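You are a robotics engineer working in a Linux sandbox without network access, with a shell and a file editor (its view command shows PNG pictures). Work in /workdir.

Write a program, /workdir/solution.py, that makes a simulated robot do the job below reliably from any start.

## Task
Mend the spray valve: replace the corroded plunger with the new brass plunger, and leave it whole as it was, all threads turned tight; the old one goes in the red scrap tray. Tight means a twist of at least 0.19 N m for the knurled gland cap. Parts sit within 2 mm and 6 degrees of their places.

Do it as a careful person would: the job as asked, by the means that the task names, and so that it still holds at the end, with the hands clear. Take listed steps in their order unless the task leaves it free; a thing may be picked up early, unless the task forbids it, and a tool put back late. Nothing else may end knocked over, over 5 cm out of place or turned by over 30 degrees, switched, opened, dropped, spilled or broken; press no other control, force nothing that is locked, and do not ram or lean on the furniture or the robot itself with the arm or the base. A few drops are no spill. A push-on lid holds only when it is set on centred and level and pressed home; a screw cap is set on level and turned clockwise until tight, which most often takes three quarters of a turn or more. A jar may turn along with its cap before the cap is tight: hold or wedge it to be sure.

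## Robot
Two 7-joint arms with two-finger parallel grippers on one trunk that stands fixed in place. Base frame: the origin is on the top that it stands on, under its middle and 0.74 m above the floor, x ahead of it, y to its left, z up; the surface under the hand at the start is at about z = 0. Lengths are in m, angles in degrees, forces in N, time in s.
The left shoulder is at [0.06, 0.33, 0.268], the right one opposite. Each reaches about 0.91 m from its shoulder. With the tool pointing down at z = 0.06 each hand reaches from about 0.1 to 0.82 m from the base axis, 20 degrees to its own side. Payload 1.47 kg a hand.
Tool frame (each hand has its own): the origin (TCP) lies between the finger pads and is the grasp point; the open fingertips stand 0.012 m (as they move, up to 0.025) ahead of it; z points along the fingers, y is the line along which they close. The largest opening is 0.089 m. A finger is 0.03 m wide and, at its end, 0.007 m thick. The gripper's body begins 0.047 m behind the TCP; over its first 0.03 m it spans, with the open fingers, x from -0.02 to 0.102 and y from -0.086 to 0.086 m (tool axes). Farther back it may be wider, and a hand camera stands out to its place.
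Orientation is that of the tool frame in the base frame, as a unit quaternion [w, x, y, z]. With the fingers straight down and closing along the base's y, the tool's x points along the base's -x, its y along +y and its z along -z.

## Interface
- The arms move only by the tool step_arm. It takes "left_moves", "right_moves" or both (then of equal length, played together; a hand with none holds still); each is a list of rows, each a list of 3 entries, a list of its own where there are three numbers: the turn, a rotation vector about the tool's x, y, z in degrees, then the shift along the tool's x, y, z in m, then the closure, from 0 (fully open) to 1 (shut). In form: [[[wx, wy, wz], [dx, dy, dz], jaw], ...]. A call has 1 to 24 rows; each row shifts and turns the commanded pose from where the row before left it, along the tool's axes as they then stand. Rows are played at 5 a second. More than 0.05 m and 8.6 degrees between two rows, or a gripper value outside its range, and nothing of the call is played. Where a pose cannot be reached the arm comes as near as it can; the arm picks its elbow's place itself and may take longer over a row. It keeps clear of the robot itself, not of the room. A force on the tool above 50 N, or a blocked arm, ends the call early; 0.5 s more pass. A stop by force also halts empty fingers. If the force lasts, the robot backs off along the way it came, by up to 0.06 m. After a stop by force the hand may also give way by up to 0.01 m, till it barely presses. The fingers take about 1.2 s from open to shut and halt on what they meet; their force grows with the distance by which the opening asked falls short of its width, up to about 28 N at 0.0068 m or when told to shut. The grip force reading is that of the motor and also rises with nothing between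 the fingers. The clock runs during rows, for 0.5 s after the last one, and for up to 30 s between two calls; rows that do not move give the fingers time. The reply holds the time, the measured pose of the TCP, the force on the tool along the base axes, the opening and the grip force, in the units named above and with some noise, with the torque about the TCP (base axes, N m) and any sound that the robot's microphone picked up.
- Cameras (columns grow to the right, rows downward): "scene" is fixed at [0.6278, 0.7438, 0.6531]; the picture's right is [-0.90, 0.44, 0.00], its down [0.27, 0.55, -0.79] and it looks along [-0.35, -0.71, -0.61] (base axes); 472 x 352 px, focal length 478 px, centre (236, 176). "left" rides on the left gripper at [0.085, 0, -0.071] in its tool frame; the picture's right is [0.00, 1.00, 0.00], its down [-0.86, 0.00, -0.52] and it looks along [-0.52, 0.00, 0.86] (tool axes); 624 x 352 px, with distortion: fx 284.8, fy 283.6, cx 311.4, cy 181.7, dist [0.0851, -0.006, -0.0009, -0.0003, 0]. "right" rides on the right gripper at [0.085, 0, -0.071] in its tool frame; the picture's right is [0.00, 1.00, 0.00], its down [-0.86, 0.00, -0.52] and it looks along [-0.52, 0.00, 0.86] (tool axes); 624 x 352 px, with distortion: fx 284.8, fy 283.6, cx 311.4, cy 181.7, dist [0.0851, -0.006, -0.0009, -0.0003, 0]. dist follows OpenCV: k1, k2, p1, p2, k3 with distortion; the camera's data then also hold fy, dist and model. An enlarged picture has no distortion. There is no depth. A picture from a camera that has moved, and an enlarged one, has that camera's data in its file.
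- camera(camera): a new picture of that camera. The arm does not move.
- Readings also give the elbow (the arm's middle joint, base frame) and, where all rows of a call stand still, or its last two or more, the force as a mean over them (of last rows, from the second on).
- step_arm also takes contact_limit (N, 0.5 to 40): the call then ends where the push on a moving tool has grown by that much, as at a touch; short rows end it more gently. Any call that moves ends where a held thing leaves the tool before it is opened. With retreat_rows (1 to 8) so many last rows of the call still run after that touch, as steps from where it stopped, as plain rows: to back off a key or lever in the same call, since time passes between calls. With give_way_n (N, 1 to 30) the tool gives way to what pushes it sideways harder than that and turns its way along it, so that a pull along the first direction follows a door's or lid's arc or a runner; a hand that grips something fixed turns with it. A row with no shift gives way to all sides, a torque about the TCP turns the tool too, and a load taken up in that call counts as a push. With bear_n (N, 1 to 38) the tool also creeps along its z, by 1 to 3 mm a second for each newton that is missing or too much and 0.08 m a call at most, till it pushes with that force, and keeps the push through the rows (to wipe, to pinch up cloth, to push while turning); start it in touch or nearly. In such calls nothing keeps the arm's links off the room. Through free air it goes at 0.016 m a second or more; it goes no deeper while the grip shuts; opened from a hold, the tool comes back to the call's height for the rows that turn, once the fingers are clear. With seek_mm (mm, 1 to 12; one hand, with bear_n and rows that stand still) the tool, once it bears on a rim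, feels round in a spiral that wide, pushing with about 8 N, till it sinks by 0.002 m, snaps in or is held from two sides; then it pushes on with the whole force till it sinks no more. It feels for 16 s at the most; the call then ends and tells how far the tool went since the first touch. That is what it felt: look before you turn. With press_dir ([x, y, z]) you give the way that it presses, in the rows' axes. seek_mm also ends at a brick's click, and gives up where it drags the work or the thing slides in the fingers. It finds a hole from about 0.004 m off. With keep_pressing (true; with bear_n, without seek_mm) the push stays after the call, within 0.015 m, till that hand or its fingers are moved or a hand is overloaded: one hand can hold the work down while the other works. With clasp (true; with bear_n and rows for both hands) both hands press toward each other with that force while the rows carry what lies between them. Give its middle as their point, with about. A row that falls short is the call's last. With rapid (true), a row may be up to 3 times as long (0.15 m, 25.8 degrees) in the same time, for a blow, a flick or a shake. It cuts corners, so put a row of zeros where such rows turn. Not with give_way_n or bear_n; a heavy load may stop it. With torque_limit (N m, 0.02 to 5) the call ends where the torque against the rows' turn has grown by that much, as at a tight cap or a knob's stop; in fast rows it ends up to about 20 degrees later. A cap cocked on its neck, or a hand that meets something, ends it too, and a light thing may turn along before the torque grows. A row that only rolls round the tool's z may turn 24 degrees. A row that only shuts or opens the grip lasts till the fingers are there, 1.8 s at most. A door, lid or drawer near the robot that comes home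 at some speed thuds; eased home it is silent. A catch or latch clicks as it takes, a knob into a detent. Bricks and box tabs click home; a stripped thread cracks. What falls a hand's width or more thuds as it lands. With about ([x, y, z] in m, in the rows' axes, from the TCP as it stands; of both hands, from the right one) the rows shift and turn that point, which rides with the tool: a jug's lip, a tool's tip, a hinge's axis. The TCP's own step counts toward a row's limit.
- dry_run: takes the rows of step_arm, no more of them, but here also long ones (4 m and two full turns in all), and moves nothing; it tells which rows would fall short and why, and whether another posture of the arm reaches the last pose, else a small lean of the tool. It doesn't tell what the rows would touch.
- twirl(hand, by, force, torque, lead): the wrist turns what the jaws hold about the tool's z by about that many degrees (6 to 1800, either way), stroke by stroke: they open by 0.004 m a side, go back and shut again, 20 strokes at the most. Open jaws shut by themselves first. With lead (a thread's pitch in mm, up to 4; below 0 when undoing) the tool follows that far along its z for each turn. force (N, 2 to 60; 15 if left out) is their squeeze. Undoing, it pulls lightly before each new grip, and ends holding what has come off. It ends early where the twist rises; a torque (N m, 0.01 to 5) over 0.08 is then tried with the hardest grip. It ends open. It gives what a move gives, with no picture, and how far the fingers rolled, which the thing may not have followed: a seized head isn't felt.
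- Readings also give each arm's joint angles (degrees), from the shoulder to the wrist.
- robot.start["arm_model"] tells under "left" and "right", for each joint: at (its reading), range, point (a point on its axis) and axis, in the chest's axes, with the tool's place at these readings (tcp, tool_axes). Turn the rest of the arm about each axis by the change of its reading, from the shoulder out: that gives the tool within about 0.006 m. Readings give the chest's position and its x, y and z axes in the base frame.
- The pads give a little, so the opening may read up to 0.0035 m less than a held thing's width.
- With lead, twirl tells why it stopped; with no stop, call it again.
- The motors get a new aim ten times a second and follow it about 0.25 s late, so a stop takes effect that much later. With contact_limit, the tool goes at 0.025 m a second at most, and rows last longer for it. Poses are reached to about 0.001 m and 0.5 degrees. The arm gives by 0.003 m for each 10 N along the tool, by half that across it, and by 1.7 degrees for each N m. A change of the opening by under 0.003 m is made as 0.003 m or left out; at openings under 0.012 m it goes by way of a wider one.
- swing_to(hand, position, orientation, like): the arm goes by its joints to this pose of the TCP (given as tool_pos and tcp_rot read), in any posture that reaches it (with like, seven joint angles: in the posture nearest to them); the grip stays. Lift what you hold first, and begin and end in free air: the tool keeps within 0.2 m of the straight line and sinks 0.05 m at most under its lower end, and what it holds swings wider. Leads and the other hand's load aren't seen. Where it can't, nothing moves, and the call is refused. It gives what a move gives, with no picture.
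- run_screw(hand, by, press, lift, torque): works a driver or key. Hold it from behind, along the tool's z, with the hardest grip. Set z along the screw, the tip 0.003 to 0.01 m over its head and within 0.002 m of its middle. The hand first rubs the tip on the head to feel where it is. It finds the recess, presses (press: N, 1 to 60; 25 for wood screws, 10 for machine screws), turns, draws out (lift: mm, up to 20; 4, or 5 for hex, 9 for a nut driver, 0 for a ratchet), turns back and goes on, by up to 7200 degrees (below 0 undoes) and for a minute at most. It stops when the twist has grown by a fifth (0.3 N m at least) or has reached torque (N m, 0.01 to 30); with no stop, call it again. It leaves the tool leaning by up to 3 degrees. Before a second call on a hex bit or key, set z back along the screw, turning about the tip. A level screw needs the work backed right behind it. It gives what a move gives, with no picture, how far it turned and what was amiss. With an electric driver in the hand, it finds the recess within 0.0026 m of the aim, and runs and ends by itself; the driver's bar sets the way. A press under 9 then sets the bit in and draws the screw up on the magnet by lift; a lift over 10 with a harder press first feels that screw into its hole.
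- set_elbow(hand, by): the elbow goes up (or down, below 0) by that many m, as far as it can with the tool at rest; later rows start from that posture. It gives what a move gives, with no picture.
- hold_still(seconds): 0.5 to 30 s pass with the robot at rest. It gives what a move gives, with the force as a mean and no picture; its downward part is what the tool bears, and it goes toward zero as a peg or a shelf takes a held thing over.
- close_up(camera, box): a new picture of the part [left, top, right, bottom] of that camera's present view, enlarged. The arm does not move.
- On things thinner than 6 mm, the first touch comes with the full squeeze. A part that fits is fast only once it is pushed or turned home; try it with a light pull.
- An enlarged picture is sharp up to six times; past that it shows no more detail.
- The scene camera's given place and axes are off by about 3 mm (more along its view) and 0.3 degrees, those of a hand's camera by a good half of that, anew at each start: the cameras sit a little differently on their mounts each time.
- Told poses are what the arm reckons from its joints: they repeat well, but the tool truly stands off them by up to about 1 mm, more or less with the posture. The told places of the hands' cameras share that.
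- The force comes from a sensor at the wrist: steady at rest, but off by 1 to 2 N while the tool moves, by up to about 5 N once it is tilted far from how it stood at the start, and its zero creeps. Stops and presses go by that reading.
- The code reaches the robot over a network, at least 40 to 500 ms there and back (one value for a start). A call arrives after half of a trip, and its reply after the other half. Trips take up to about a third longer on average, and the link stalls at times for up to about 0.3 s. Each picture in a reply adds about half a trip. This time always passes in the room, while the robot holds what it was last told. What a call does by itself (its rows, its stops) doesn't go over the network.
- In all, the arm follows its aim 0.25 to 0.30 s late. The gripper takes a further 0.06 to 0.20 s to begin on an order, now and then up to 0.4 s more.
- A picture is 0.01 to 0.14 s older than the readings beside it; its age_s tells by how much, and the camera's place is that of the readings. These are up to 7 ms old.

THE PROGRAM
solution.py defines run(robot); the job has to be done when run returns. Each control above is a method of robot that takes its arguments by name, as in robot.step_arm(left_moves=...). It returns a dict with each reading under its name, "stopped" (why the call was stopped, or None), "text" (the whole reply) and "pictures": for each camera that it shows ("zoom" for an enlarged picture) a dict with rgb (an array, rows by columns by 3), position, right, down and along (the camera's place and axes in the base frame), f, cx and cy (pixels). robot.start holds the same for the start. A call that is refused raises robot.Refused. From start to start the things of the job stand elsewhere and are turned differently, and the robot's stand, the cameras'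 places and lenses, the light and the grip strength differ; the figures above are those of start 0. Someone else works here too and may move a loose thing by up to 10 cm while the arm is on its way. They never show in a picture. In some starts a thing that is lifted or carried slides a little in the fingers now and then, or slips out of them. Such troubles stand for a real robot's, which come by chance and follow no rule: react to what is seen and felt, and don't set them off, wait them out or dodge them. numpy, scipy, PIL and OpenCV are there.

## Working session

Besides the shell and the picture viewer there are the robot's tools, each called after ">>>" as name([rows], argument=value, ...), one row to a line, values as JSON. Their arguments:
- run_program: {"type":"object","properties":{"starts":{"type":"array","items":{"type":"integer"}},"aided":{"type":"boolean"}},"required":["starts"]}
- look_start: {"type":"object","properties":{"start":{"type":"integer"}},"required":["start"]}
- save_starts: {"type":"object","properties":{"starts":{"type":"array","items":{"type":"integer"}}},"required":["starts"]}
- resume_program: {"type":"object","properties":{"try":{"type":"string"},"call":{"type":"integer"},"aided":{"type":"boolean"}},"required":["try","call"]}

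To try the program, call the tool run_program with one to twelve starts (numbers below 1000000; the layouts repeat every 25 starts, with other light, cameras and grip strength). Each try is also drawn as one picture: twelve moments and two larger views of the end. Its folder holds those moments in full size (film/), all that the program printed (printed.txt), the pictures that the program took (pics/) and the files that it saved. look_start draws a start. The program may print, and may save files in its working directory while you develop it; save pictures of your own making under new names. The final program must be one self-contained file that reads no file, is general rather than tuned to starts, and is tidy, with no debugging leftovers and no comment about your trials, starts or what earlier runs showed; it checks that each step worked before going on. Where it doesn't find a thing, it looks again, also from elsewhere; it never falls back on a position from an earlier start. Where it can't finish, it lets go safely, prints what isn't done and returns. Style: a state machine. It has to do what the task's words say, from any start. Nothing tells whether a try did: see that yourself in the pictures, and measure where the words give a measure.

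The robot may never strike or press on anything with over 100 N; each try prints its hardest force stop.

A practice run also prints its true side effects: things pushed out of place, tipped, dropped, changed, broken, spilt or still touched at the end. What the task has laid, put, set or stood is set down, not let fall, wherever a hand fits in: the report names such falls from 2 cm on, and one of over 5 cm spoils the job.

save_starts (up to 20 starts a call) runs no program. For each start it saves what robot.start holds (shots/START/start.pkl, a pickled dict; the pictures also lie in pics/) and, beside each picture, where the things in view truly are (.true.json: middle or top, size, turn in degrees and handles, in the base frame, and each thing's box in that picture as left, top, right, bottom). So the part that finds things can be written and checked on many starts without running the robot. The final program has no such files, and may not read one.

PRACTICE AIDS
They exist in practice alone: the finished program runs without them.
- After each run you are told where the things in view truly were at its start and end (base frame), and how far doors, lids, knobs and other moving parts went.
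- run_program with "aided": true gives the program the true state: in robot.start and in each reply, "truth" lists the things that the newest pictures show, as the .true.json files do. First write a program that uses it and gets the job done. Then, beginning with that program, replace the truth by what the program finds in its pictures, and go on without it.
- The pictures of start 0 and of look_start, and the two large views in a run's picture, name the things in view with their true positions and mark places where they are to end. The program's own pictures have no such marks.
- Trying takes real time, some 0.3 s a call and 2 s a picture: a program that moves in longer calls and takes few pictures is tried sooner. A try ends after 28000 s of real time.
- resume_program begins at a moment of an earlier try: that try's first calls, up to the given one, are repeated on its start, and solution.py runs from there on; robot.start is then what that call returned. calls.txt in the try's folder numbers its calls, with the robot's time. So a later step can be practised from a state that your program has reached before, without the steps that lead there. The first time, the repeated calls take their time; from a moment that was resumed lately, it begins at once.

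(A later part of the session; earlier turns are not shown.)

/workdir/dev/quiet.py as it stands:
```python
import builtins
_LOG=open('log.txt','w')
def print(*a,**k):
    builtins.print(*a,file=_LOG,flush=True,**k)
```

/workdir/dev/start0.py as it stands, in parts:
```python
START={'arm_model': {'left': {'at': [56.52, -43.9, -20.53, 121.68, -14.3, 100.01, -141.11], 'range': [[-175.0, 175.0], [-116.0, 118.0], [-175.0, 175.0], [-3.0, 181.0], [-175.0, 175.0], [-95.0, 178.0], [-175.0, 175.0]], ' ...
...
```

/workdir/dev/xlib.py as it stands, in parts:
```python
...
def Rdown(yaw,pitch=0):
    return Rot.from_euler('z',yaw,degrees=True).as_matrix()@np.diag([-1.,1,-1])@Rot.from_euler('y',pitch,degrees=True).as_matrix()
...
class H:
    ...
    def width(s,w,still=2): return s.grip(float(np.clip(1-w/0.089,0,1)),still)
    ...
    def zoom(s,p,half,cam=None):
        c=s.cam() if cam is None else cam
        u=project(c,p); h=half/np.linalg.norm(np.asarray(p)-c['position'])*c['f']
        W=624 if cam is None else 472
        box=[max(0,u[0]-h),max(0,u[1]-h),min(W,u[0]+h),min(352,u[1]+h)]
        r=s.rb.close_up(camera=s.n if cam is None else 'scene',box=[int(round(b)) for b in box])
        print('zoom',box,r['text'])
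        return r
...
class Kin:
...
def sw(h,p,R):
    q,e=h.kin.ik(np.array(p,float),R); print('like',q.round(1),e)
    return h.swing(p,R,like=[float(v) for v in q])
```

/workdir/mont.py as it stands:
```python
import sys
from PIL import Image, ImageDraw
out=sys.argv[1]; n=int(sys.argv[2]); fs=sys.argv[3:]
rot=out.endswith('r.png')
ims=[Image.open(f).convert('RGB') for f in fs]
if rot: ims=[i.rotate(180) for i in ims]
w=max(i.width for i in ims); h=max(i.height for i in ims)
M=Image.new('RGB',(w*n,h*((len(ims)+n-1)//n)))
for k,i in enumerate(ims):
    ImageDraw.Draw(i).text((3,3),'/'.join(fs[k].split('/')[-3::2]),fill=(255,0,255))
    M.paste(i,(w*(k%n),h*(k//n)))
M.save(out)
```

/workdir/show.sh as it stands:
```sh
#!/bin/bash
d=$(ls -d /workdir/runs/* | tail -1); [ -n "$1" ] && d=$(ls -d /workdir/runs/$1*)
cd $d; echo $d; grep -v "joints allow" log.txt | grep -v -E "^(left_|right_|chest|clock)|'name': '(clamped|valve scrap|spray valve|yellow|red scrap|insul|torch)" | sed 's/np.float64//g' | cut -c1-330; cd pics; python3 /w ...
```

```bash
cd /workdir; ./show.sh | grep -v -E "blue push|corroded|^like|^zoom|^swing" | sed 's/ J \[[^]]*\]//; s/the force on the tool changed.*//'
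```

```text
/workdir/runs/009_start0
goto [0.3912 0.155  0.18  ] t 302.4 p [0.3914, 0.1559, 0.1799] F [0.3, 0.2, -0.9] T [-0.02, 0.04, 0.0] op 0.0074 gf 22.2  
goto [0.54 0.39 0.18] t 305.1 p [0.541, 0.3896, 0.181] F [0.2, 0.1, -0.4] T [0.0, 0.03, 0.0] op 0.0074 gf 22.2  
goto [0.54  0.39  0.065] t 306.4 p [0.5405, 0.3899, 0.065] F [0.5, 0.2, -0.6] T [-0.02, 0.07, 0.0] op 0.0074 gf 22.5  
dz -0.012 t 308.2 p [0.5404, 0.3897, 0.0586] F [0.0, 0.5, 0.1] T [-0.05, 0.05, -0.01] op 0.0074 gf 22.6 STOP stopped in row 6 (left hand): 
grip 0.662921 t 309.8 p [0.5404, 0.3897, 0.0585] F [0.3, 0.6, -0.3] T [-0.07, 0.04, 0.0] op 0.0296 gf 0.1  
dz 0.06 t 310.9 p [0.5401, 0.3897, 0.1189] F [0.4, 0.0, -0.1] T [0.0, 0.06, -0.01] op 0.0296 gf 0.1  
grip 0.707865 t 312.3 p [0.5403, 0.3899, 0.1191] F [0.4, 0.1, -0.2] T [-0.01, 0.06, 0.0] op 0.0257 gf 0.1  
goto [0.554 0.271 0.12 ] t 313.8 p [0.554, 0.2699, 0.1197] F [0.0, -0.3, 0.0] T [0.0, 0.01, -0.01] op 0.0257 gf 0.0  
goto [0.554 0.271 0.058] t 315.0 p [0.5543, 0.2716, 0.0576] F [0.2, 0.4, -0.5] T [-0.05, 0.03, 0.0] op 0.0257 gf 0.1  
goto [0.554 0.271 0.058] t 315.8 p [0.5536, 0.2705, 0.0586] F [0.3, 0.4, -0.5] T [-0.06, 0.05, 0.0] op 0.0257 gf 0.1  
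goto [0.554 0.271 0.058] t 316.6 p [0.554, 0.2716, 0.0575] F [0.2, 0.4, -0.4] T [-0.06, 0.03, 0.0] op 0.0257 gf 0.1  
grip 0.955056 t 318.3 p [0.554, 0.2716, 0.0574] F [0.4, 0.4, -0.6] T [-0.08, 0.03, 0.0] op 0.0074 gf 23.6  
goto [0.554 0.271 0.19 ] t 319.9 p [0.5532, 0.2709, 0.1902] F [0.5, 0.2, -0.8] T [-0.03, 0.06, -0.01] op 0.0074 gf 24.4  
goto [0.3912 0.155  0.19  ] t 322.1 p [0.3907, 0.1557, 0.19] F [0.3, 0.5, -0.8] T [-0.06, 0.05, -0.01] op 0.0074 gf 23.7  
goto [0.3912 0.155  0.15  ] t 323.0 p [0.3919, 0.1554, 0.1499] F [0.5, 0.3, -0.7] T [-0.04, 0.06, 0.0] op 0.0074 gf 23.1  
goto [0.3912 0.155  0.15  ] t 323.8 p [0.3911, 0.1543, 0.1506] F [0.7, 0.4, -0.4] T [-0.06, 0.09, 0.0] op 0.0074 gf 23.2  
goto [0.3912 0.155  0.15  ] t 324.6 p [0.3912, 0.1559, 0.1491] F [0.4, 0.2, -0.9] T [-0.03, 0.05, 0.0] op 0.0074 gf 23.9  
goto [0.3912 0.155  0.15  ] t 325.4 p [0.391, 0.1545, 0.1503] F [0.4, 0.1, -0.9] T [-0.01, 0.06, -0.01] op 0.0074 gf 23.8  
goto [0.3912 0.155  0.15  ] t 326.1 p [0.391, 0.1545, 0.1502] F [0.5, 0.0, -0.9] T [0.0, 0.08, -0.01] op 0.0074 gf 23.6  
goto [0.3912 0.155  0.121 ] t 329.0 p [0.3912, 0.1556, 0.1245] F [-0.4, -0.1, 0.1] T [-0.06, 0.04, 0.0] op 0.0074 gf 24.0 STOP stopped in row 10 (left hand): 
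dz 0 t 330.2 p [0.3912, 0.1556, 0.1245] F [-0.4, 0.1, -0.1] T [-0.05, 0.03, 0.0] op 0.0074 gf 23.9  
grip 0.662921 t 331.7 p [0.3912, 0.1556, 0.1244] F [0.0, 0.4, -0.6] T [-0.06, 0.01, 0.0] op 0.0296 gf 0.1  
dz 0.06 t 332.8 p [0.3909, 0.1561, 0.1843] F [0.2, 0.5, -0.6] T [-0.05, 0.04, -0.01] op 0.0296 gf 0.0  
    {'name': 'new brass plunger', 'centre': [0.391, 0.155, 0.101], 'size': [0.016, 0.016, 0.062], 'yaw': -123.0, 'tilt': 0, 'foot_top_z': [0.07, 0.132]}
    {'name': 'return spring', 'centre': [0.519, 0.31, 0.015], 'size': [0.014, 0.014, 0.022], 'yaw': -154.0, 'tilt': 0, 'foot_top_z': [0.004, 0.026]}
    {'name': 'gland bush', 'centre': [0.509, 0.38, 0.009], 'size': [0.019, 0.019, 0.009], 'yaw': -144.0, 'tilt': 0, 'foot_top_z': [0.004, 0.013]}
    {'name': 'knurled gland cap', 'centre': [0.459, 0.38, 0.026], 'size': [0.036, 0.036, 0.044], 'yaw': 25.0, 'tilt': 0, 'foot_top_z': [0.004, 0.048]}
grip 0.617978 t 333.9 p [0.3913, 0.1557, 0.1848] F [-0.2, 0.4, -0.6] T [-0.05, -0.03, -0.01] op 0.0343 gf 0.0  
goto [0.5203 0.3095 0.12  ] t 336.1 p [0.5199, 0.3096, 0.1187] F [0.1, 0.1, -0.4] T [-0.01, 0.02, 0.0] op 0.0343 gf 0.0  
goto [0.5203 0.3095 0.036 ] t 337.3 p [0.5206, 0.309, 0.0355] F [0.0, 0.4, -0.5] T [-0.06, 0.0, -0.01] op 0.0343 gf 0.1  
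goto [0.5203 0.3095 0.036 ] t 338.0 p [0.5197, 0.3106, 0.0368] F [0.2, 0.1, -0.2] T [-0.01, 0.03, -0.01] op 0.0343 gf 0.2  
goto [0.5203 0.3095 0.036 ] t 338.8 p [0.52, 0.3093, 0.0356] F [0.2, 0.0, -0.4] T [0.0, 0.02, -0.01] op 0.0343 gf 0.0  
grip 0.865169 t 340.7 p [0.5206, 0.3088, 0.0359] F [0.5, 0.3, -0.2] T [-0.05, 0.07, 0.0] op 0.014 gf 15.9  
goto [0.5203 0.3095 0.19  ] t 342.5 p [0.5197, 0.3106, 0.1898] F [0.4, 0.1, -0.6] T [-0.02, 0.06, -0.02] op 0.014 gf 16.3  
goto [0.3912 0.155  0.19  ] t 344.5 p [0.3913, 0.1547, 0.1895] F [0.2, 0.1, -0.4] T [-0.01, 0.03, -0.01] op 0.014 gf 16.5  
goto [0.3912 0.155  0.172 ] t 345.3 p [0.3911, 0.1549, 0.1723] F [0.1, 0.2, -0.4] T [-0.03, 0.01, -0.01] op 0.014 gf 17.0  
goto [0.3912 0.155  0.172 ] t 346.1 p [0.392, 0.1541, 0.172] F [0.3, 0.3, -0.4] T [-0.05, 0.03, 0.0] op 0.014 gf 16.5  
goto [0.3912 0.155  0.172 ] t 346.8 p [0.391, 0.1556, 0.1721] F [0.2, 0.4, -0.5] T [-0.06, 0.03, -0.01] op 0.014 gf 16.1  
goto [0.3912 0.155  0.172 ] t 347.6 p [0.3904, 0.1546, 0.172] F [0.5, 0.3, -0.4] T [-0.03, 0.07, -0.01] op 0.014 gf 16.1  
goto [0.3912 0.155  0.172 ] t 348.4 p [0.3918, 0.1552, 0.1721] F [0.1, 0.4, -0.4] T [-0.06, 0.03, -0.01] op 0.014 gf 16.2  
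goto [0.3912 0.155  0.109 ] t 353.6 p [0.3919, 0.1551, 0.1117] F [0.3, 0.0, 0.1] T [0.03, 0.06, -0.01] op 0.014 gf 16.5 STOP stopped in row 22 (left hand): 
dz 0 t 354.8 p [0.3919, 0.155, 0.1117] F [0.3, -0.2, -0.1] T [0.05, 0.05, -0.01] op 0.014 gf 16.9  
grip 0.662921 t 356.1 p [0.392, 0.155, 0.1116] F [0.4, -0.3, -0.3] T [0.05, 0.05, 0.0] op 0.0304 gf 0.1  
dz 0.06 t 357.2 p [0.3917, 0.1549, 0.1718] F [0.5, 0.2, -0.3] T [-0.02, 0.07, -0.03] op 0.0304 gf 0.0  
    {'name': 'new brass plunger', 'centre': [0.391, 0.155, 0.101], 'size': [0.016, 0.016, 0.062], 'yaw': -122.0, 'tilt': 0, 'foot_top_z': [0.07, 0.132]}
    {'name': 'return spring', 'centre': [0.392, 0.155, 0.091], 'size': [0.014, 0.014, 0.022], 'yaw': -155.0, 'tilt': 0, 'foot_top_z': [0.08, 0.102]}
    {'name': 'gland bush', 'centre': [0.509, 0.38, 0.009], 'size': [0.019, 0.019, 0.009], 'yaw': -144.0, 'tilt': 0, 'foot_top_z': [0.004, 0.013]}
    {'name': 'knurled gland cap', 'centre': [0.459, 0.38, 0.026], 'size': [0.036, 0.036, 0.044], 'yaw': 25.0, 'tilt': 0, 'foot_top_z': [0.004, 0.048]}
grip 0.561798 t 358.3 p [0.392, 0.1547, 0.1721] F [0.5, 0.3, -0.3] T [-0.05, 0.07, -0.02] op 0.0394 gf 0.1  
goto [0.5103 0.38   0.12  ] t 360.7 p [0.5097, 0.3806, 0.1198] F [0.3, 0.5, -0.4] T [-0.06, 0.04, -0.01] op 0.0394 gf 0.0  
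goto [0.5103 0.38   0.03  ] t 361.9 p [0.5154, 0.3778, 0.0361] F [1.4, -2.1, 9.3] T [-0.01, -0.24, -0.02] op 0.041 gf 2.6  
goto [0.5103 0.38   0.03  ] t 362.6 p [0.5129, 0.3809, 0.032] F [3.6, -1.1, 11.4] T [0.08, -0.23, -0.02] op 0.0421 gf 3.6  
goto [0.5103 0.38   0.03  ] t 363.4 p [0.5086, 0.3814, 0.0282] F [3.9, 0.3, 9.3] T [0.12, -0.04, -0.06] op 0.0421 gf 2.5  
grip 0.808989 t 365.5 p [0.5055, 0.3823, 0.0288] F [-2.1, 1.5, 14.5] T [0.16, 0.2, -0.01] op 0.0191 gf 12.2  
goto [0.5103 0.38   0.19  ] t 366.5 p [0.5048, 0.3803, 0.0722] F [0.4, 0.1, -0.5] T [-0.01, 0.06, -0.01] op 0.0172 gf 0.1 STOP stopped in row 2 (left hand): the held thing left the tool; the commanded pose is now the measured one
goto [0.3912 0.155  0.19  ] t 369.1 p [0.3911, 0.1544, 0.1901] F [0.3, 0.2, -0.1] T [-0.02, 0.06, -0.01] op 0.0172 gf 0.1  
goto [0.3912 0.155  0.166 ] t 369.9 p [0.3911, 0.1555, 0.1661] F [0.2, 0.5, -0.1] T [-0.07, 0.04, -0.01] op 0.0172 gf 0.1  
goto [0.3912 0.155  0.166 ] t 370.6 p [0.3913, 0.1542, 0.1652] F [0.3, 0.5, -0.2] T [-0.06, 0.05, -0.01] op 0.0172 gf 0.0  
goto [0.3912 0.155  0.166 ] t 371.4 p [0.3913, 0.1554, 0.1665] F [0.2, 0.3, -0.1] T [-0.03, 0.04, -0.01] op 0.0172 gf 0.1  
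goto [0.3912 0.155  0.166 ] t 372.2 p [0.3912, 0.1554, 0.1664] F [0.5, 0.2, -0.1] T [-0.03, 0.07, -0.01] op 0.0172 gf 0.2  
goto [0.3912 0.155  0.166 ] t 373.0 p [0.3915, 0.1541, 0.1651] F [0.4, 0.0, -0.3] T [0.0, 0.06, 0.0] op 0.0172 gf 0.0  
goto [0.3912 0.155  0.125 ] t 376.4 p [0.3915, 0.1557, 0.1252] F [0.3, 0.3, 0.1] T [-0.05, 0.05, 0.0] op 0.0172 gf 0.0  
dz 0 t 377.6 p [0.3915, 0.1558, 0.1252] F [0.3, 0.4, -0.1] T [-0.05, 0.04, 0.0] op 0.0172 gf 0.1  
grip 0.662921 t 378.7 p [0.3915, 0.1558, 0.1251] F [0.2, 0.3, 0.0] T [-0.04, 0.03, -0.01] op 0.03 gf 0.0  
dz 0.06 t 379.9 p [0.3914, 0.1559, 0.1852] F [0.2, 0.2, -0.6] T [-0.03, 0.05, -0.01] op 0.03 gf 0.1  
    {'name': 'new brass plunger', 'centre': [0.391, 0.155, 0.101], 'size': [0.016, 0.016, 0.062], 'yaw': -122.0, 'tilt': 0, 'foot_top_z': [0.07, 0.132]}
    {'name': 'return spring', 'centre': [0.392, 0.155, 0.091], 'size': [0.014, 0.014, 0.022], 'yaw': -155.0, 'tilt': 0, 'foot_top_z': [0.08, 0.102]}
    {'name': 'gland bush', 'centre': [0.506, 0.38, 0.009], 'size': [0.019, 0.019, 0.009], 'yaw': -144.0, 'tilt': 0, 'foot_top_z': [0.004, 0.013]}
    {'name': 'knurled gland cap', 'centre': [0.445, 0.385, 0.026], 'size': [0.036, 0.036, 0.044], 'yaw': 25.0, 'tilt': 0, 'foot_top_z': [0.004, 0.048]}
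grip 0.41573 t 381.4 p [0.3917, 0.1557, 0.1852] F [0.2, 0.2, -0.5] T [-0.03, 0.03, -0.01] op 0.0519 gf 0.1  
goto [0.4602 0.3807 0.12  ] t 383.7 p [0.4604, 0.3814, 0.12] F [0.5, 0.3, -0.2] T [-0.03, 0.07, -0.01] op 0.0519 gf 0.0  
goto [0.4602 0.3807 0.05  ] t 384.9 p [0.4609, 0.3817, 0.0533] F [-1.0, 1.7, 6.1] T [0.0, 0.12, -0.02] op 0.0562 gf 4.7  
goto [0.4602 0.3807 0.05  ] t 386.2 p [0.4608, 0.3817, 0.0517] F [-3.0, 3.7, 12.2] T [-0.02, -0.01, -0.02] op 0.0569 gf 13.1  
goto [0.4602 0.3807 0.05  ] t 387.5 p [0.4623, 0.379, 0.0502] F [-0.2, 1.0, 11.5] T [-0.19, -0.1, -0.01] op 0.0581 gf 12.5  
grip 0.662921 t 388.7 p [0.4624, 0.3791, 0.0503] F [0.5, -0.1, 9.8] T [0.01, -0.15, -0.04] op 0.0581 gf 21.0  
goto [0.4602 0.3807 0.19  ] t 389.7 p [0.458, 0.3783, 0.1013] F [0.4, 0.3, -0.4] T [-0.04, 0.06, 0.0] op 0.0304 gf 0.1 STOP stopped in row 3 (left hand): the held thing left the tool; the commanded pose is now the measured one
goto [0.3912 0.155  0.19  ] t 392.1 p [0.3908, 0.1546, 0.1898] F [0.4, 0.4, -0.3] T [-0.07, 0.06, -0.01] op 0.0304 gf 0.0  
goto [0.3912 0.155  0.19  ] t 392.9 p [0.391, 0.1551, 0.1897] F [0.5, 0.4, -0.4] T [-0.06, 0.07, -0.01] op 0.0304 gf 0.0  
goto [0.3912 0.155  0.19  ] t 393.6 p [0.3921, 0.1544, 0.1908] F [0.4, 0.4, 0.0] T [-0.05, 0.07, -0.01] op 0.0304 gf 0.0  
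goto [0.3912 0.155  0.19  ] t 394.4 p [0.3913, 0.1561, 0.1895] F [0.2, 0.5, 0.0] T [-0.07, 0.04, -0.01] op 0.0304 gf 0.0  
goto [0.3912 0.155  0.19  ] t 395.2 p [0.391, 0.1547, 0.19] F [0.3, 0.3, -0.2] T [-0.03, 0.05, -0.01] op 0.0304 gf 0.1  
goto [0.3912 0.155  0.19  ] t 396.1 p [0.391, 0.1548, 0.19] F [0.3, 0.5, 0.1] T [-0.06, 0.05, -0.01] op 0.0304 gf 0.2  
goto [0.3912 0.155  0.1215] t 401.3 p [0.3909, 0.1546, 0.1206] F [0.3, 0.2, -0.2] T [-0.02, 0.04, -0.02] op 0.0304 gf 0.1  
dz 0 t 402.5 p [0.3909, 0.1546, 0.1209] F [0.4, 0.2, -0.1] T [-0.02, 0.06, -0.02] op 0.0304 gf 0.0  
rows t 403.8 p [0.391, 0.1545, 0.1209] F [-0.1, 0.3, -0.1] T [-0.03, -0.01, -0.01] op 0.0304 gf 0.2  
    {'name': 'new brass plunger', 'centre': [0.391, 0.155, 0.101], 'size': [0.016, 0.016, 0.062], 'yaw': -122.0, 'tilt': 0, 'foot_top_z': [0.07, 0.132]}
    {'name': 'return spring', 'centre': [0.392, 0.155, 0.091], 'size': [0.014, 0.014, 0.022], 'yaw': -155.0, 'tilt': 0, 'foot_top_z': [0.08, 0.102]}
    {'name': 'gland bush', 'centre': [0.528, 0.373, 0.009], 'size': [0.019, 0.019, 0.009], 'yaw': -144.0, 'tilt': 0, 'foot_top_z': [0.004, 0.013]}
    {'name': 'knurled gland cap', 'centre': [0.46, 0.376, 0.026], 'size': [0.036, 0.036, 0.044], 'yaw': 25.0, 'tilt': 0, 'foot_top_z': [0.004, 0.048]}
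rows t 405.0 p [0.391, 0.1545, 0.1207] F [0.2, 0.3, 0.0] T [-0.03, 0.04, -0.01] op 0.0304 gf 0.1  
    {'name': 'new brass plunger', 'centre': [0.391, 0.155, 0.101], 'size': [0.016, 0.016, 0.062], 'yaw': -122.0, 'tilt': 0, 'foot_top_z': [0.07, 0.132]}
    {'name': 'return spring', 'centre': [0.392, 0.155, 0.091], 'size': [0.014, 0.014, 0.022], 'yaw': -155.0, 'tilt': 0, 'foot_top_z': [0.08, 0.102]}
    {'name': 'gland bush', 'centre': [0.528, 0.373, 0.009], 'size': [0.019, 0.019, 0.009], 'yaw': -144.0, 'tilt': 0, 'foot_top_z': [0.004, 0.013]}
    {'name': 'knurled gland cap', 'centre': [0.46, 0.376, 0.026], 'size': [0.036, 0.036, 0.044], 'yaw': 25.0, 'tilt': 0, 'foot_top_z': [0.004, 0.048]}
rows t 406.1 p [0.3909, 0.1544, 0.1206] F [0.2, 0.2, 0.1] T [-0.03, 0.03, -0.01] op 0.0304 gf 0.0  
    {'name': 'new brass plunger', 'centre': [0.391, 0.155, 0.101], 'size': [0.016, 0.016, 0.062], 'yaw': -122.0, 'tilt': 0, 'foot_top_z': [0.07, 0.132]}
    {'name': 'return spring', 'centre': [0.392, 0.155, 0.091], 'size': [0.014, 0.014, 0.022], 'yaw': -155.0, 'tilt': 0, 'foot_top_z': [0.08, 0.102]}
    {'name': 'gland bush', 'centre': [0.528, 0.373, 0.009], 'size': [0.019, 0.019, 0.009], 'yaw': -144.0, 'tilt': 0, 'foot_top_z': [0.004, 0.013]}
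    {'name': 'knurled gland cap', 'centre': [0.46, 0.376, 0.026], 'size': [0.036, 0.036, 0.044], 'yaw': 25.0, 'tilt': 0, 'foot_top_z': [0.004, 0.048]}
```

View /tmp/a.png

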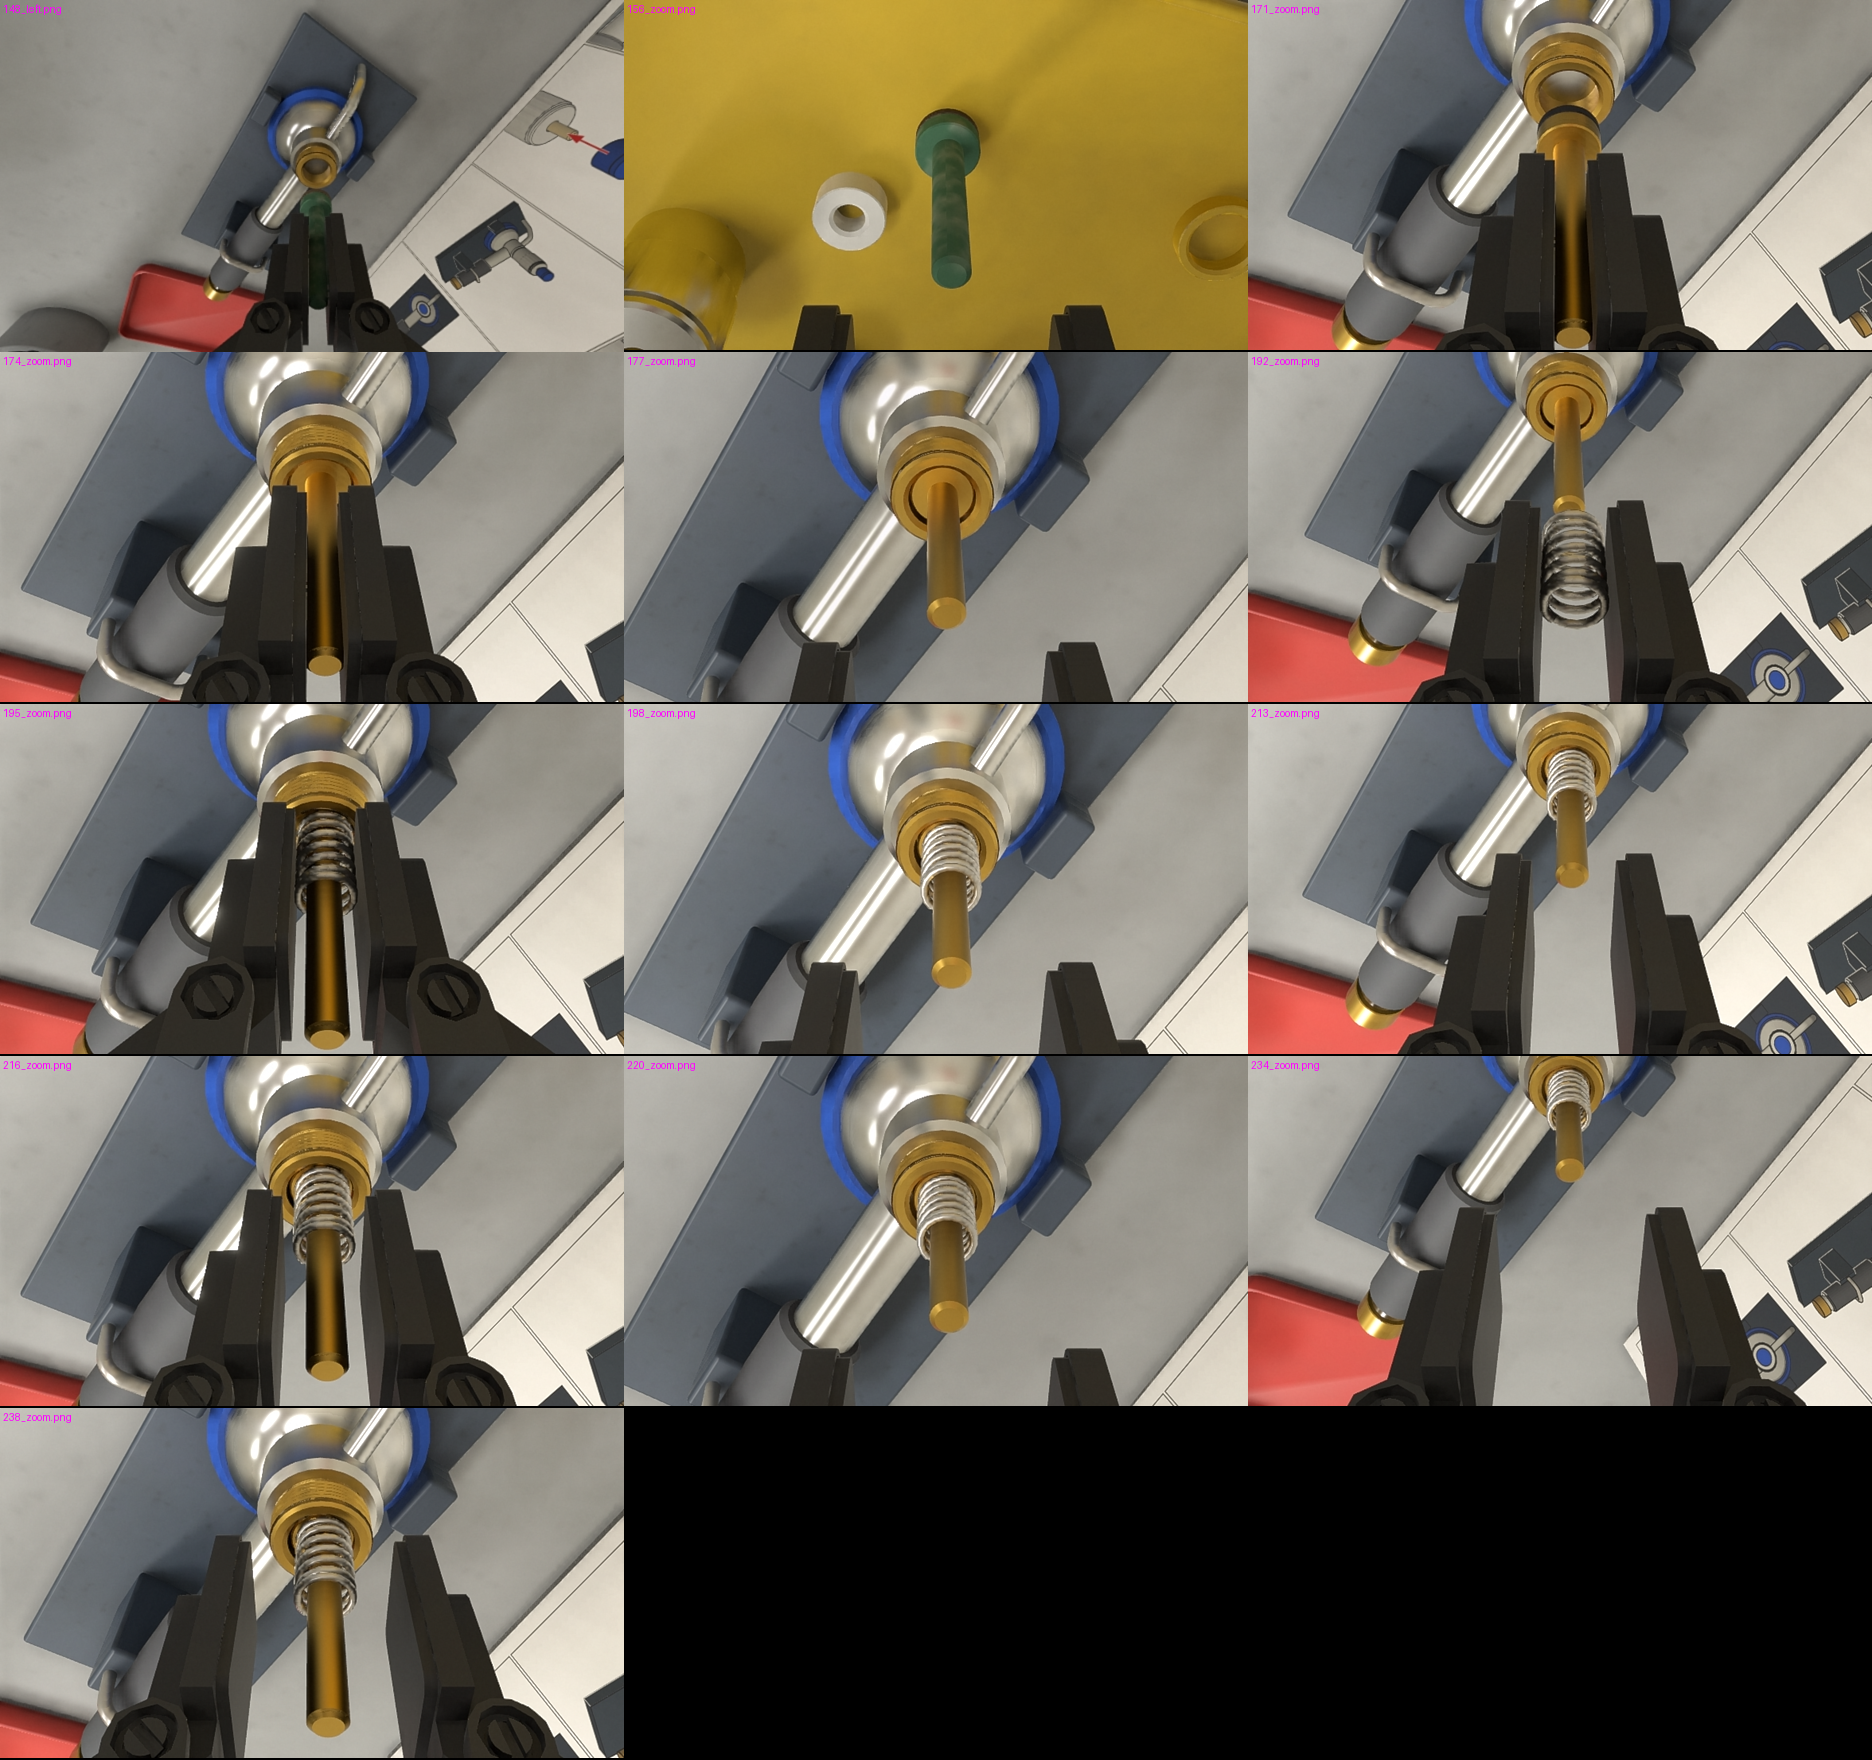

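```bash
cd /workdir; cat >> dev/xlib.py <<'E'
class H2(H):
    """command tracking"""
    def sync(s): s.cp,s.cR=s.p,s.R
    def swing(s,p,R,**k):
        r=H.swing(s,p,R,**k); s.cp,s.cR=np.array(p,float),R; return r
    def goto(s,p=None,R=None,jaw=None,step=0.04,still=0,deg=8,**k):
        p0,R0=s.cp,s.cR
        p=p0 if p is None else np.asarray(p,float); R=R0 if R is None else R
        if jaw is not None: s.jaw=jaw
        rv=Rot.from_matrix(R0.T@R).as_rotvec()
        n=int(max(1,np.ceil(np.linalg.norm(p-p0)/step),np.ceil(np.degrees(np.linalg.norm(rv))/deg)))
        rows=[];Rc=R0
        for i in range(n):
            rows.append([list(map(float,np.degrees(rv/n))),list(map(float,Rc.T@(p-p0)/n)),s.jaw]); Rc=Rc@Rot.from_rotvec(rv/n).as_matrix()
        rows+=[[[0,0,0],[0,0,0],s.jaw]]*still
        s.cp,s.cR=p,R
        for i in range(0,len(rows),24):
            r=s.rows(rows[i:i+24],'goto %s'%p,**k)
            if r['stopped']:
                if 'line' in r['stopped']:
                    d=p-p0; s.cp=p0+d*((s.p-p0)@d)/(d@d)
                else: s.sync()
                break
        print('   err mm',(s.p-s.cp)*1000,'deg',np.degrees(Rot.from_matrix(s.cR.T@s.R).as_rotvec()).round(2))
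        return r
    def dz(s,d,n=1,still=0,**k): return s.goto(s.cp+[0,0,d],step=abs(d)/n+1e-6,still=still,**k)
    def roll(s,a,per,lead=0.0015,**k):
        n=int(np.ceil(abs(a)/per))
        r=s.rows([[[0,0,a/n],[0,0,lead*a/n/360],s.jaw]]*n,'roll %g'%a,**k)
        if r['stopped']: s.sync()
        else: s.cR=s.cR@Rot.from_euler('z',a,degrees=True).as_matrix(); s.cp=s.cp-[0,0,lead*a/360]
        for t in r.get('truth',[]):
            if 'knurled' in t['name']: print('      ',t['centre'],t['yaw'],t['tilt'])
        return r
E
cat > dev/x6.py <<'E'
def run(robot):
    L=H2(robot,'left',1-0.004/0.089); V=np.array([0.3912,0.155,0]); L.sync()
    L.kin=Kin(START,'left')
    R=Rdown(-110)
    sw(L,V+[0,0,0.2],R)
    L.goto([0.17,-0.028,0.2],Rdown(-160))
    L.goto([0.17,-0.028,0.063])
    L.dz(-0.012,8,contact_limit=2)
    L.width(0.03,0)
    L.dz(0.06,2)
    L.zoom([0.17,-0.028,0.03],0.04)
    L.dz(0.08,2)
    for xy,zp,w,zv,zh,yaw in (([0.554,0.271],0.058,0.004,0.124,0.145,-110),([0.5203,0.3095],0.036,0.012,0.112,0.170,-45-90),([0.5103,0.380],0.030,0.017,0.128,0.163,180),([0.4602,0.3807],0.050,0.03,0.118,0.183,180)):
        L.jaw=1-max(0.022,w+0.016)/0.089
        L.goto([*xy,0.16],Rdown(yaw))
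        L.goto([*xy,zp])
        L.width(w,0)
        L.goto([*xy,0.19])
        if w==0.03: R=Rdown(110)
        L.goto(V+[0,0,0.19],R)
        L.goto(V+[0,0,zh])
        L.goto(V+[0,0,zv-0.003],step=0.004,contact_limit=4)
        if w==0.03: break
        L.width(0.03,0)
        L.dz(0.06,2)
    L.zoom(V+[0,0,0.1],0.04)
    for k in range(4):
        L.roll(-20,10,torque_limit=0.15)
E
cat dev/quiet.py dev/xlib.py dev/start0.py dev/x6.py > solution.py
```

```text
(no output)
```

>>> resume_program(try="008_start0", call=122, aided=true)

```text
start 0: the program ran to its end; ended at 367 s after 47 calls; force stops 2, the hardest at 50 N; side effects: valve gland is still touched; picture: runs/010_start0/film.png
truly, at the start (base frame, m): clamped spray head middle [0.351, 0.125, 0.041], turned -143.0 degrees; new brass plunger middle [0.554, 0.271, 0.035], turned -125.0 degrees; blue push cap middle [0.391, 0.155, 0.129], turned -143.0 degrees; knurled gland cap middle [0.391, 0.155, 0.094], turned -143.0 degrees; valve scrap top [0.17, -0.028, 0.004], turned -135.0 degrees; spray valve leaflet middle [0.572, 0.012, 0.133], turned -136.0 degrees; red scrap tray middle [0.17, -0.028, 0.007], turned -135.0 degrees
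truly, at the end (base frame, m): clamped spray head middle [0.35, 0.126, 0.041], turned -144.0 degrees; return spring middle [0.13, 0.368, 0.007], turned -12.0 degrees; gland bush middle [0.399, 0.211, 0.019], turned -2.0 degrees; blue push cap middle [0.484, 0.331, 0.013], turned 151.0 degrees; knurled gland cap middle [0.392, 0.155, 0.115], turned 33.0 degrees; corroded plunger middle [0.273, 0.041, 0.045], turned -172.0 degrees; valve scrap top [0.17, -0.028, 0.004], turned -135.0 degrees; spray valve leaflet middle [0.572, 0.012, 0.133], turned -136.0 degrees; yellow parts tray middle [0.524, 0.342, 0.007], turned -126.0 degrees; red scrap tray middle [0.17, -0.028, 0.007], turned -135.0 degrees
```

```bash
cd /workdir; ./show.sh | grep -v -E "blue push|corroded|^like|^zoom|^swing" | sed 's/the force on the tool changed.*//'
```

```text
/workdir/runs/010_start0
goto [ 0.17  -0.028  0.2  ] t 304.1 p [0.2651, 0.0517, 0.2] F [0.2, 0.3, -0.7] T [-0.04, 0.04, -0.01] op 0.0074 gf 21.7 J [40.8, -22.9, 11.9, 143.7, 5.4, 58.9, 90.5]  
   err mm [95.1 79.7  0. ] deg [  0.     0.   -21.37]
goto [ 0.17  -0.028  0.063] t 305.6 p [0.2712, 0.0441, 0.0901] F [-0.2, -0.3, 1.7] T [0.03, 0.01, 0.0] op 0.0074 gf 22.1 J [39.1, -8.7, 14.8, 152.1, 3.9, 35.0, 92.1] STOP stopped in row 4 (left hand): the force on the tool passed its limit at 50 N (the readings are from after the stop); the commanded pose is now the measured one
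   err mm [0. 0. 0.] deg [0. 0. 0.]
goto [0.2712 0.0441 0.0781] t 306.7 p [0.2713, 0.0429, 0.0894] F [1.8, -1.1, -0.5] T [-0.04, 0.03, -0.03] op 0.0074 gf 22.0 J [39.1, -8.4, 14.9, 152.0, 3.9, 34.8, 92.2] STOP stopped in row 3 (left hand): 
   err mm [ 0.1 -1.2  0. ] deg [0. 0. 0.]
grip 0.662921 t 307.9 p [0.2709, 0.0432, 0.0899] F [0.5, -1.3, 1.5] T [-0.04, 0.03, -0.02] op 0.03 gf 0.0 J [39.1, -8.6, 14.9, 152.2, 4.0, 34.9, 92.1]  
goto [0.2712 0.0441 0.1494] t 308.9 p [0.2708, 0.0436, 0.1489] F [0.5, 0.1, -0.7] T [-0.01, 0.07, 0.0] op 0.0296 gf 0.1 J [39.3, -17.0, 14.3, 148.1, 5.8, 47.3, 90.6]  
   err mm [-0.4 -0.5 -0.5] deg [0.11 0.04 0.  ]
goto [0.2712 0.0441 0.2294] t 309.7 p [0.2718, 0.0435, 0.1789] F [0.2, 0.3, -0.5] T [-0.04, 0.04, -0.01] op 0.0296 gf 0.1 J [39.1, -20.0, 13.8, 145.2, 6.0, 53.2, 90.1]  
   err mm [  0.6  -0.6 -50.5] deg [0.11 0.04 0.  ]
goto [0.554 0.271 0.16 ] t 312.3 p [0.5546, 0.2713, 0.1095] F [0.1, 0.7, -0.4] T [-0.05, 0.02, 0.0] op 0.0215 gf 0.1 J [14.1, 14.4, -7.7, 119.7, 2.7, 46.3, 74.8]  
   err mm [  0.6   0.3 -50.5] deg [ 0.32 -0.06  0.11]
goto [0.554 0.271 0.058] t 313.6 p [0.5543, 0.2701, 0.0348] F [-0.4, 0.2, 3.2] T [0.0, 0.17, 0.0] op 0.0215 gf 1.0 J [13.9, 23.3, -7.0, 121.6, 4.3, 36.0, 73.8] STOP stopped in row 3 (left hand): the force on the tool passed its limit at 50 N (the readings are from after the stop); the commanded pose is now the measured one
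   err mm [0. 0. 0.] deg [0. 0. 0.]
grip 0.955056 t 315.0 p [0.5546, 0.2699, 0.0355] F [1.1, 0.2, 1.8] T [-0.03, 0.03, 0.0] op 0.016 gf 27.4 J [13.9, 23.2, -7.0, 121.6, 4.3, 36.0, 73.8]  
goto [0.554 0.271 0.19 ] t 316.5 p [0.5537, 0.2712, 0.1897] F [0.4, 0.4, -0.7] T [-0.06, 0.07, 0.0] op 0.016 gf 27.9 J [14.8, 7.8, -8.3, 113.9, 1.1, 58.9, 75.8]  
   err mm [-0.3  0.2 -0.3] deg [0. 0. 0.]
goto [0.3912 0.155  0.19  ] t 318.1 p [0.3903, 0.1555, 0.1893] F [0.2, 0.2, -0.8] T [-0.03, 0.04, 0.0] op 0.016 gf 27.8 J [24.3, -15.9, 3.5, 140.0, 1.0, 55.7, 96.9]  
   err mm [-0.9  0.5 -0.7] deg [-0.07  0.09  0.2 ]
goto [0.3912 0.155  0.145 ] t 319.1 p [0.3907, 0.1549, 0.1442] F [0.2, 0.4, -0.9] T [-0.05, 0.03, 0.0] op 0.0156 gf 27.3 J [24.0, -11.4, 3.9, 144.0, 0.9, 47.4, 97.1]  
   err mm [-0.5 -0.1 -0.8] deg [0.03 0.16 0.2 ]
goto [0.3912 0.155  0.121 ] t 320.9 p [0.3909, 0.1547, 0.1204] F [0.1, 0.7, -0.5] T [-0.1, 0.01, -0.01] op 0.0156 gf 27.9 J [23.8, -8.5, 4.2, 145.7, 0.7, 42.8, 97.2]  
   err mm [-0.3 -0.3 -0.6] deg [-0.07  0.09  0.2 ]
grip 0.662921 t 322.0 p [0.3908, 0.1548, 0.1204] F [0.1, 0.6, -0.1] T [-0.09, 0.01, 0.0] op 0.0304 gf 0.2 J [23.8, -8.5, 4.2, 145.7, 0.7, 42.8, 97.2]  
goto [0.3912 0.155  0.181 ] t 323.0 p [0.3906, 0.1548, 0.1803] F [0.4, 0.5, -0.8] T [-0.06, 0.07, 0.0] op 0.0304 gf 0.1 J [23.6, -15.1, 4.3, 140.9, 1.2, 54.0, 96.8]  
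   err mm [-0.6 -0.2 -0.7] deg [-0.23  0.12  0.2 ]
goto [0.5203 0.3095 0.16  ] t 324.8 p [0.5206, 0.3099, 0.1592] F [0.3, 0.3, -0.1] T [-0.03, 0.04, -0.01] op 0.0273 gf 0.2 J [13.3, 3.4, -11.0, 124.9, 1.1, 52.0, 46.4]  
   err mm [ 0.3  0.4 -0.8] deg [ 0.03 -0.36  0.23]
goto [0.5203 0.3095 0.036 ] t 326.2 p [0.5207, 0.3098, 0.0355] F [0.1, 0.1, -0.4] T [0.0, 0.01, -0.01] op 0.0273 gf 0.1 J [12.0, 17.9, -9.3, 130.3, 5.6, 32.4, 43.3]  
   err mm [ 0.4  0.3 -0.5] deg [ 0.03 -0.36  0.08]
grip 0.865169 t 327.4 p [0.52, 0.3095, 0.035] F [0.3, 0.5, -0.6] T [-0.06, 0.05, 0.0] op 0.014 gf 16.4 J [12.1, 17.8, -9.4, 130.4, 5.6, 32.4, 43.4]  
goto [0.5203 0.3095 0.19  ] t 328.7 p [0.5194, 0.3097, 0.1896] F [0.5, 0.2, -0.6] T [-0.02, 0.06, -0.01] op 0.014 gf 16.4 J [13.0, 0.6, -10.6, 122.8, 0.4, 56.6, 47.3]  
   err mm [-0.9  0.2 -0.4] deg [-0.17 -0.19 -0.13]
goto [0.3912 0.155  0.19  ] t 330.5 p [0.391, 0.1553, 0.1894] F [0.4, 0.3, -0.2] T [-0.03, 0.06, -0.01] op 0.014 gf 16.0 J [24.6, -15.8, 3.1, 139.9, 0.9, 55.7, 97.1]  
   err mm [-0.2  0.3 -0.6] deg [-0.07  0.09  0.04]
goto [0.3912 0.155  0.17  ] t 331.3 p [0.3911, 0.155, 0.1698] F [0.2, 0.0, -0.5] T [0.0, 0.04, -0.01] op 0.014 gf 16.6 J [24.5, -14.1, 3.3, 141.8, 0.9, 52.1, 97.0]  
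   err mm [-0.1  0.  -0.2] deg [-0.07  0.09  0.11]
goto [0.3912 0.155  0.109 ] t 332.9 p [0.3913, 0.155, 0.1589] F [0.1, 0.4, 0.5] T [-0.03, 0.02, 0.0] op 0.014 gf 16.3 J [24.3, -12.9, 3.5, 142.8, 0.9, 50.0, 97.0] STOP stopped in row 5 (left hand): 
   err mm [0.1 0.  0. ] deg [-0.07  0.09  0.11]
grip 0.662921 t 334.1 p [0.3913, 0.155, 0.1588] F [0.3, 0.4, -0.6] T [-0.05, 0.04, -0.01] op 0.0304 gf 0.0 J [24.4, -12.9, 3.5, 142.8, 0.9, 50.0, 97.1]  
goto [0.3912 0.155  0.2189] t 335.1 p [0.3904, 0.155, 0.2189] F [0.5, 0.4, -0.5] T [-0.06, 0.08, -0.01] op 0.0304 gf 0.1 J [24.0, -18.0, 3.7, 136.9, 1.2, 60.9, 96.8]  
   err mm [-0.8  0.   0. ] deg [-0.16  0.03  0.11]
goto [0.5103 0.38   0.16  ] t 337.6 p [0.5107, 0.3798, 0.16] F [0.3, 0.3, -0.3] T [-0.04, 0.02, -0.01] op 0.0335 gf 0.2 J [15.0, 1.9, -21.5, 126.7, 0.9, 51.7, -7.1]  
   err mm [ 0.4 -0.2  0. ] deg [-0.11 -0.11 -0.  ]
goto [0.5103 0.38   0.03  ] t 338.9 p [0.5106, 0.3801, 0.0296] F [0.6, 0.2, -0.3] T [-0.03, 0.07, -0.01] op 0.0335 gf 0.1 J [12.2, 18.3, -17.9, 131.9, 10.7, 31.3, -14.1]  
   err mm [ 0.3  0.1 -0.4] deg [-0.   -0.23 -0.11]
grip 0.808989 t 340.3 p [0.5106, 0.3801, 0.0299] F [0.5, 0.2, -0.1] T [-0.01, 0.06, -0.01] op 0.0187 gf 18.5 J [12.1, 18.1, -17.8, 132.2, 10.9, 31.0, -14.3]  
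goto [0.5103 0.38   0.19  ] t 341.7 p [0.5097, 0.3804, 0.1899] F [0.1, 0.0, -0.3] T [0.01, 0.01, -0.01] op 0.0187 gf 17.7 J [14.0, -0.9, -20.4, 124.5, -0.2, 56.3, -6.3]  
   err mm [-0.6  0.4 -0.1] deg [-0.11  0.11 -0.  ]
goto [0.3912 0.155  0.19  ] t 344.1 p [0.3906, 0.1553, 0.1905] F [0.2, 0.4, 0.0] T [-0.06, 0.03, -0.02] op 0.0187 gf 18.6 J [25.0, -15.9, 2.8, 139.9, 0.9, 55.9, 96.8]  
   err mm [-0.6  0.3  0.5] deg [-0.16  0.03  0.36]
goto [0.3912 0.155  0.163 ] t 344.9 p [0.3907, 0.1549, 0.1635] F [0.3, 0.0, -0.4] T [0.01, 0.05, -0.01] op 0.0187 gf 18.2 J [24.8, -13.5, 3.1, 142.5, 0.9, 50.9, 97.3]  
   err mm [-0.5 -0.1  0.5] deg [-0.09 -0.07 -0.05]
goto [0.3912 0.155  0.125 ] t 347.1 p [0.3915, 0.1556, 0.139] F [0.8, 2.4, 0.6] T [0.0, 0.01, 0.0] op 0.0187 gf 19.0 J [24.5, -10.9, 3.3, 144.4, 0.8, 46.3, 97.3] STOP stopped in row 9 (left hand): 
   err mm [0.3 0.6 0. ] deg [-0.09 -0.07 -0.05]
grip 0.662921 t 348.3 p [0.3909, 0.1545, 0.139] F [0.4, 0.2, -0.4] T [-0.02, 0.06, -0.01] op 0.03 gf 0.1 J [24.5, -10.8, 3.4, 144.4, 0.8, 46.3, 97.4]  
goto [0.3912 0.155  0.199 ] t 349.3 p [0.3908, 0.1546, 0.1987] F [0.4, 0.6, -0.2] T [-0.09, 0.06, -0.01] op 0.03 gf 0.1 J [24.2, -16.6, 3.6, 139.1, 1.1, 57.2, 97.1]  
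   err mm [-0.4 -0.4 -0.3] deg [-0.32  0.06 -0.05]
goto [0.4602 0.3807 0.16  ] t 351.9 p [0.46, 0.3814, 0.1594] F [0.3, 0.3, -0.7] T [-0.03, 0.05, -0.01] op 0.046 gf 0.0 J [17.9, -8.3, -24.9, 137.3, -4.3, 50.2, -4.1]  
   err mm [-0.2  0.7 -0.6] deg [-0.23  0.23  0.11]
goto [0.4602 0.3807 0.05  ] t 353.1 p [0.4602, 0.3808, 0.0496] F [0.5, -0.2, 0.0] T [0.03, 0.06, -0.01] op 0.046 gf 0.0 J [17.5, 7.6, -24.1, 142.7, 6.5, 30.4, -12.0]  
   err mm [ 0.   0.1 -0.4] deg [-0.23  0.11 -0.11]
grip 0.662921 t 355.0 p [0.4598, 0.3808, 0.0494] F [0.3, -0.2, 0.0] T [0.02, 0.06, 0.0] op 0.0355 gf 21.6 J [17.5, 7.5, -24.2, 142.8, 6.3, 30.3, -11.9]  
goto [0.4602 0.3807 0.19  ] t 356.5 p [0.4599, 0.3811, 0.1895] F [0.4, 0.1, -1.9] T [-0.02, 0.07, -0.01] op 0.0355 gf 22.2 J [17.1, -11.0, -23.5, 134.5, -5.2, 55.7, -3.1]  
   err mm [-0.3  0.4 -0.5] deg [-0.11  0.11 -0.  ]
goto [0.3912 0.155  0.19  ] t 358.9 p [0.3905, 0.155, 0.1901] F [0.2, 0.0, -1.7] T [0.0, 0.04, -0.01] op 0.0355 gf 21.9 J [40.8, -16.1, -12.4, 139.7, -3.8, 56.2, -39.1]  
   err mm [-0.7  0.   0.1] deg [-0.35  0.1   0.05]
goto [0.3912 0.155  0.183 ] t 359.7 p [0.3908, 0.155, 0.1833] F [0.7, 0.4, -1.6] T [-0.04, 0.1, -0.01] op 0.0355 gf 21.9 J [40.7, -15.5, -12.5, 140.4, -3.7, 54.9, -39.1]  
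   err mm [-0.4  0.   0.3] deg [-0.28  0.2  -0.2 ]
goto [0.3912 0.155  0.115 ] t 362.9 p [0.3913, 0.1544, 0.1384] F [0.2, 0.5, -0.8] T [-0.07, 0.03, -0.01] op 0.0355 gf 22.2 J [40.6, -10.8, -12.7, 144.2, -2.8, 46.4, -39.9] STOP stopped in row 13 (left hand): 
   err mm [ 0.1 -0.6  0. ] deg [-0.28  0.2  -0.11]
roll -20 t 364.0 p [0.3908, 0.1546, 0.1384] F [0.4, 0.4, -0.5] T [-0.07, 0.08, -0.01] op 0.0355 gf 21.8 J [38.3, -10.8, -10.3, 144.3, -2.6, 46.4, -20.2]  
       [0.392, 0.154, 0.115] -27.0 1
roll -20 t 364.9 p [0.3911, 0.1548, 0.1384] F [0.2, 0.4, -0.1] T [-0.05, 0.04, -0.01] op 0.0355 gf 21.9 J [36.0, -10.8, -8.1, 144.3, -1.9, 46.3, -0.9]  
       [0.392, 0.154, 0.115] -7.0 1
roll -20 t 365.9 p [0.3909, 0.1549, 0.1385] F [0.3, 0.4, -0.1] T [-0.07, 0.08, -0.01] op 0.0355 gf 22.0 J [33.7, -10.8, -5.9, 144.4, -1.3, 46.3, 18.8]  
       [0.392, 0.155, 0.115] 13.0 1
roll -20 t 366.9 p [0.3908, 0.1548, 0.1385] F [0.4, -0.1, 0.1] T [-0.03, 0.11, -0.02] op 0.0355 gf 21.8 J [31.5, -10.8, -3.7, 144.5, -0.7, 46.1, 38.1]  
       [0.392, 0.155, 0.115] 33.0 1
```

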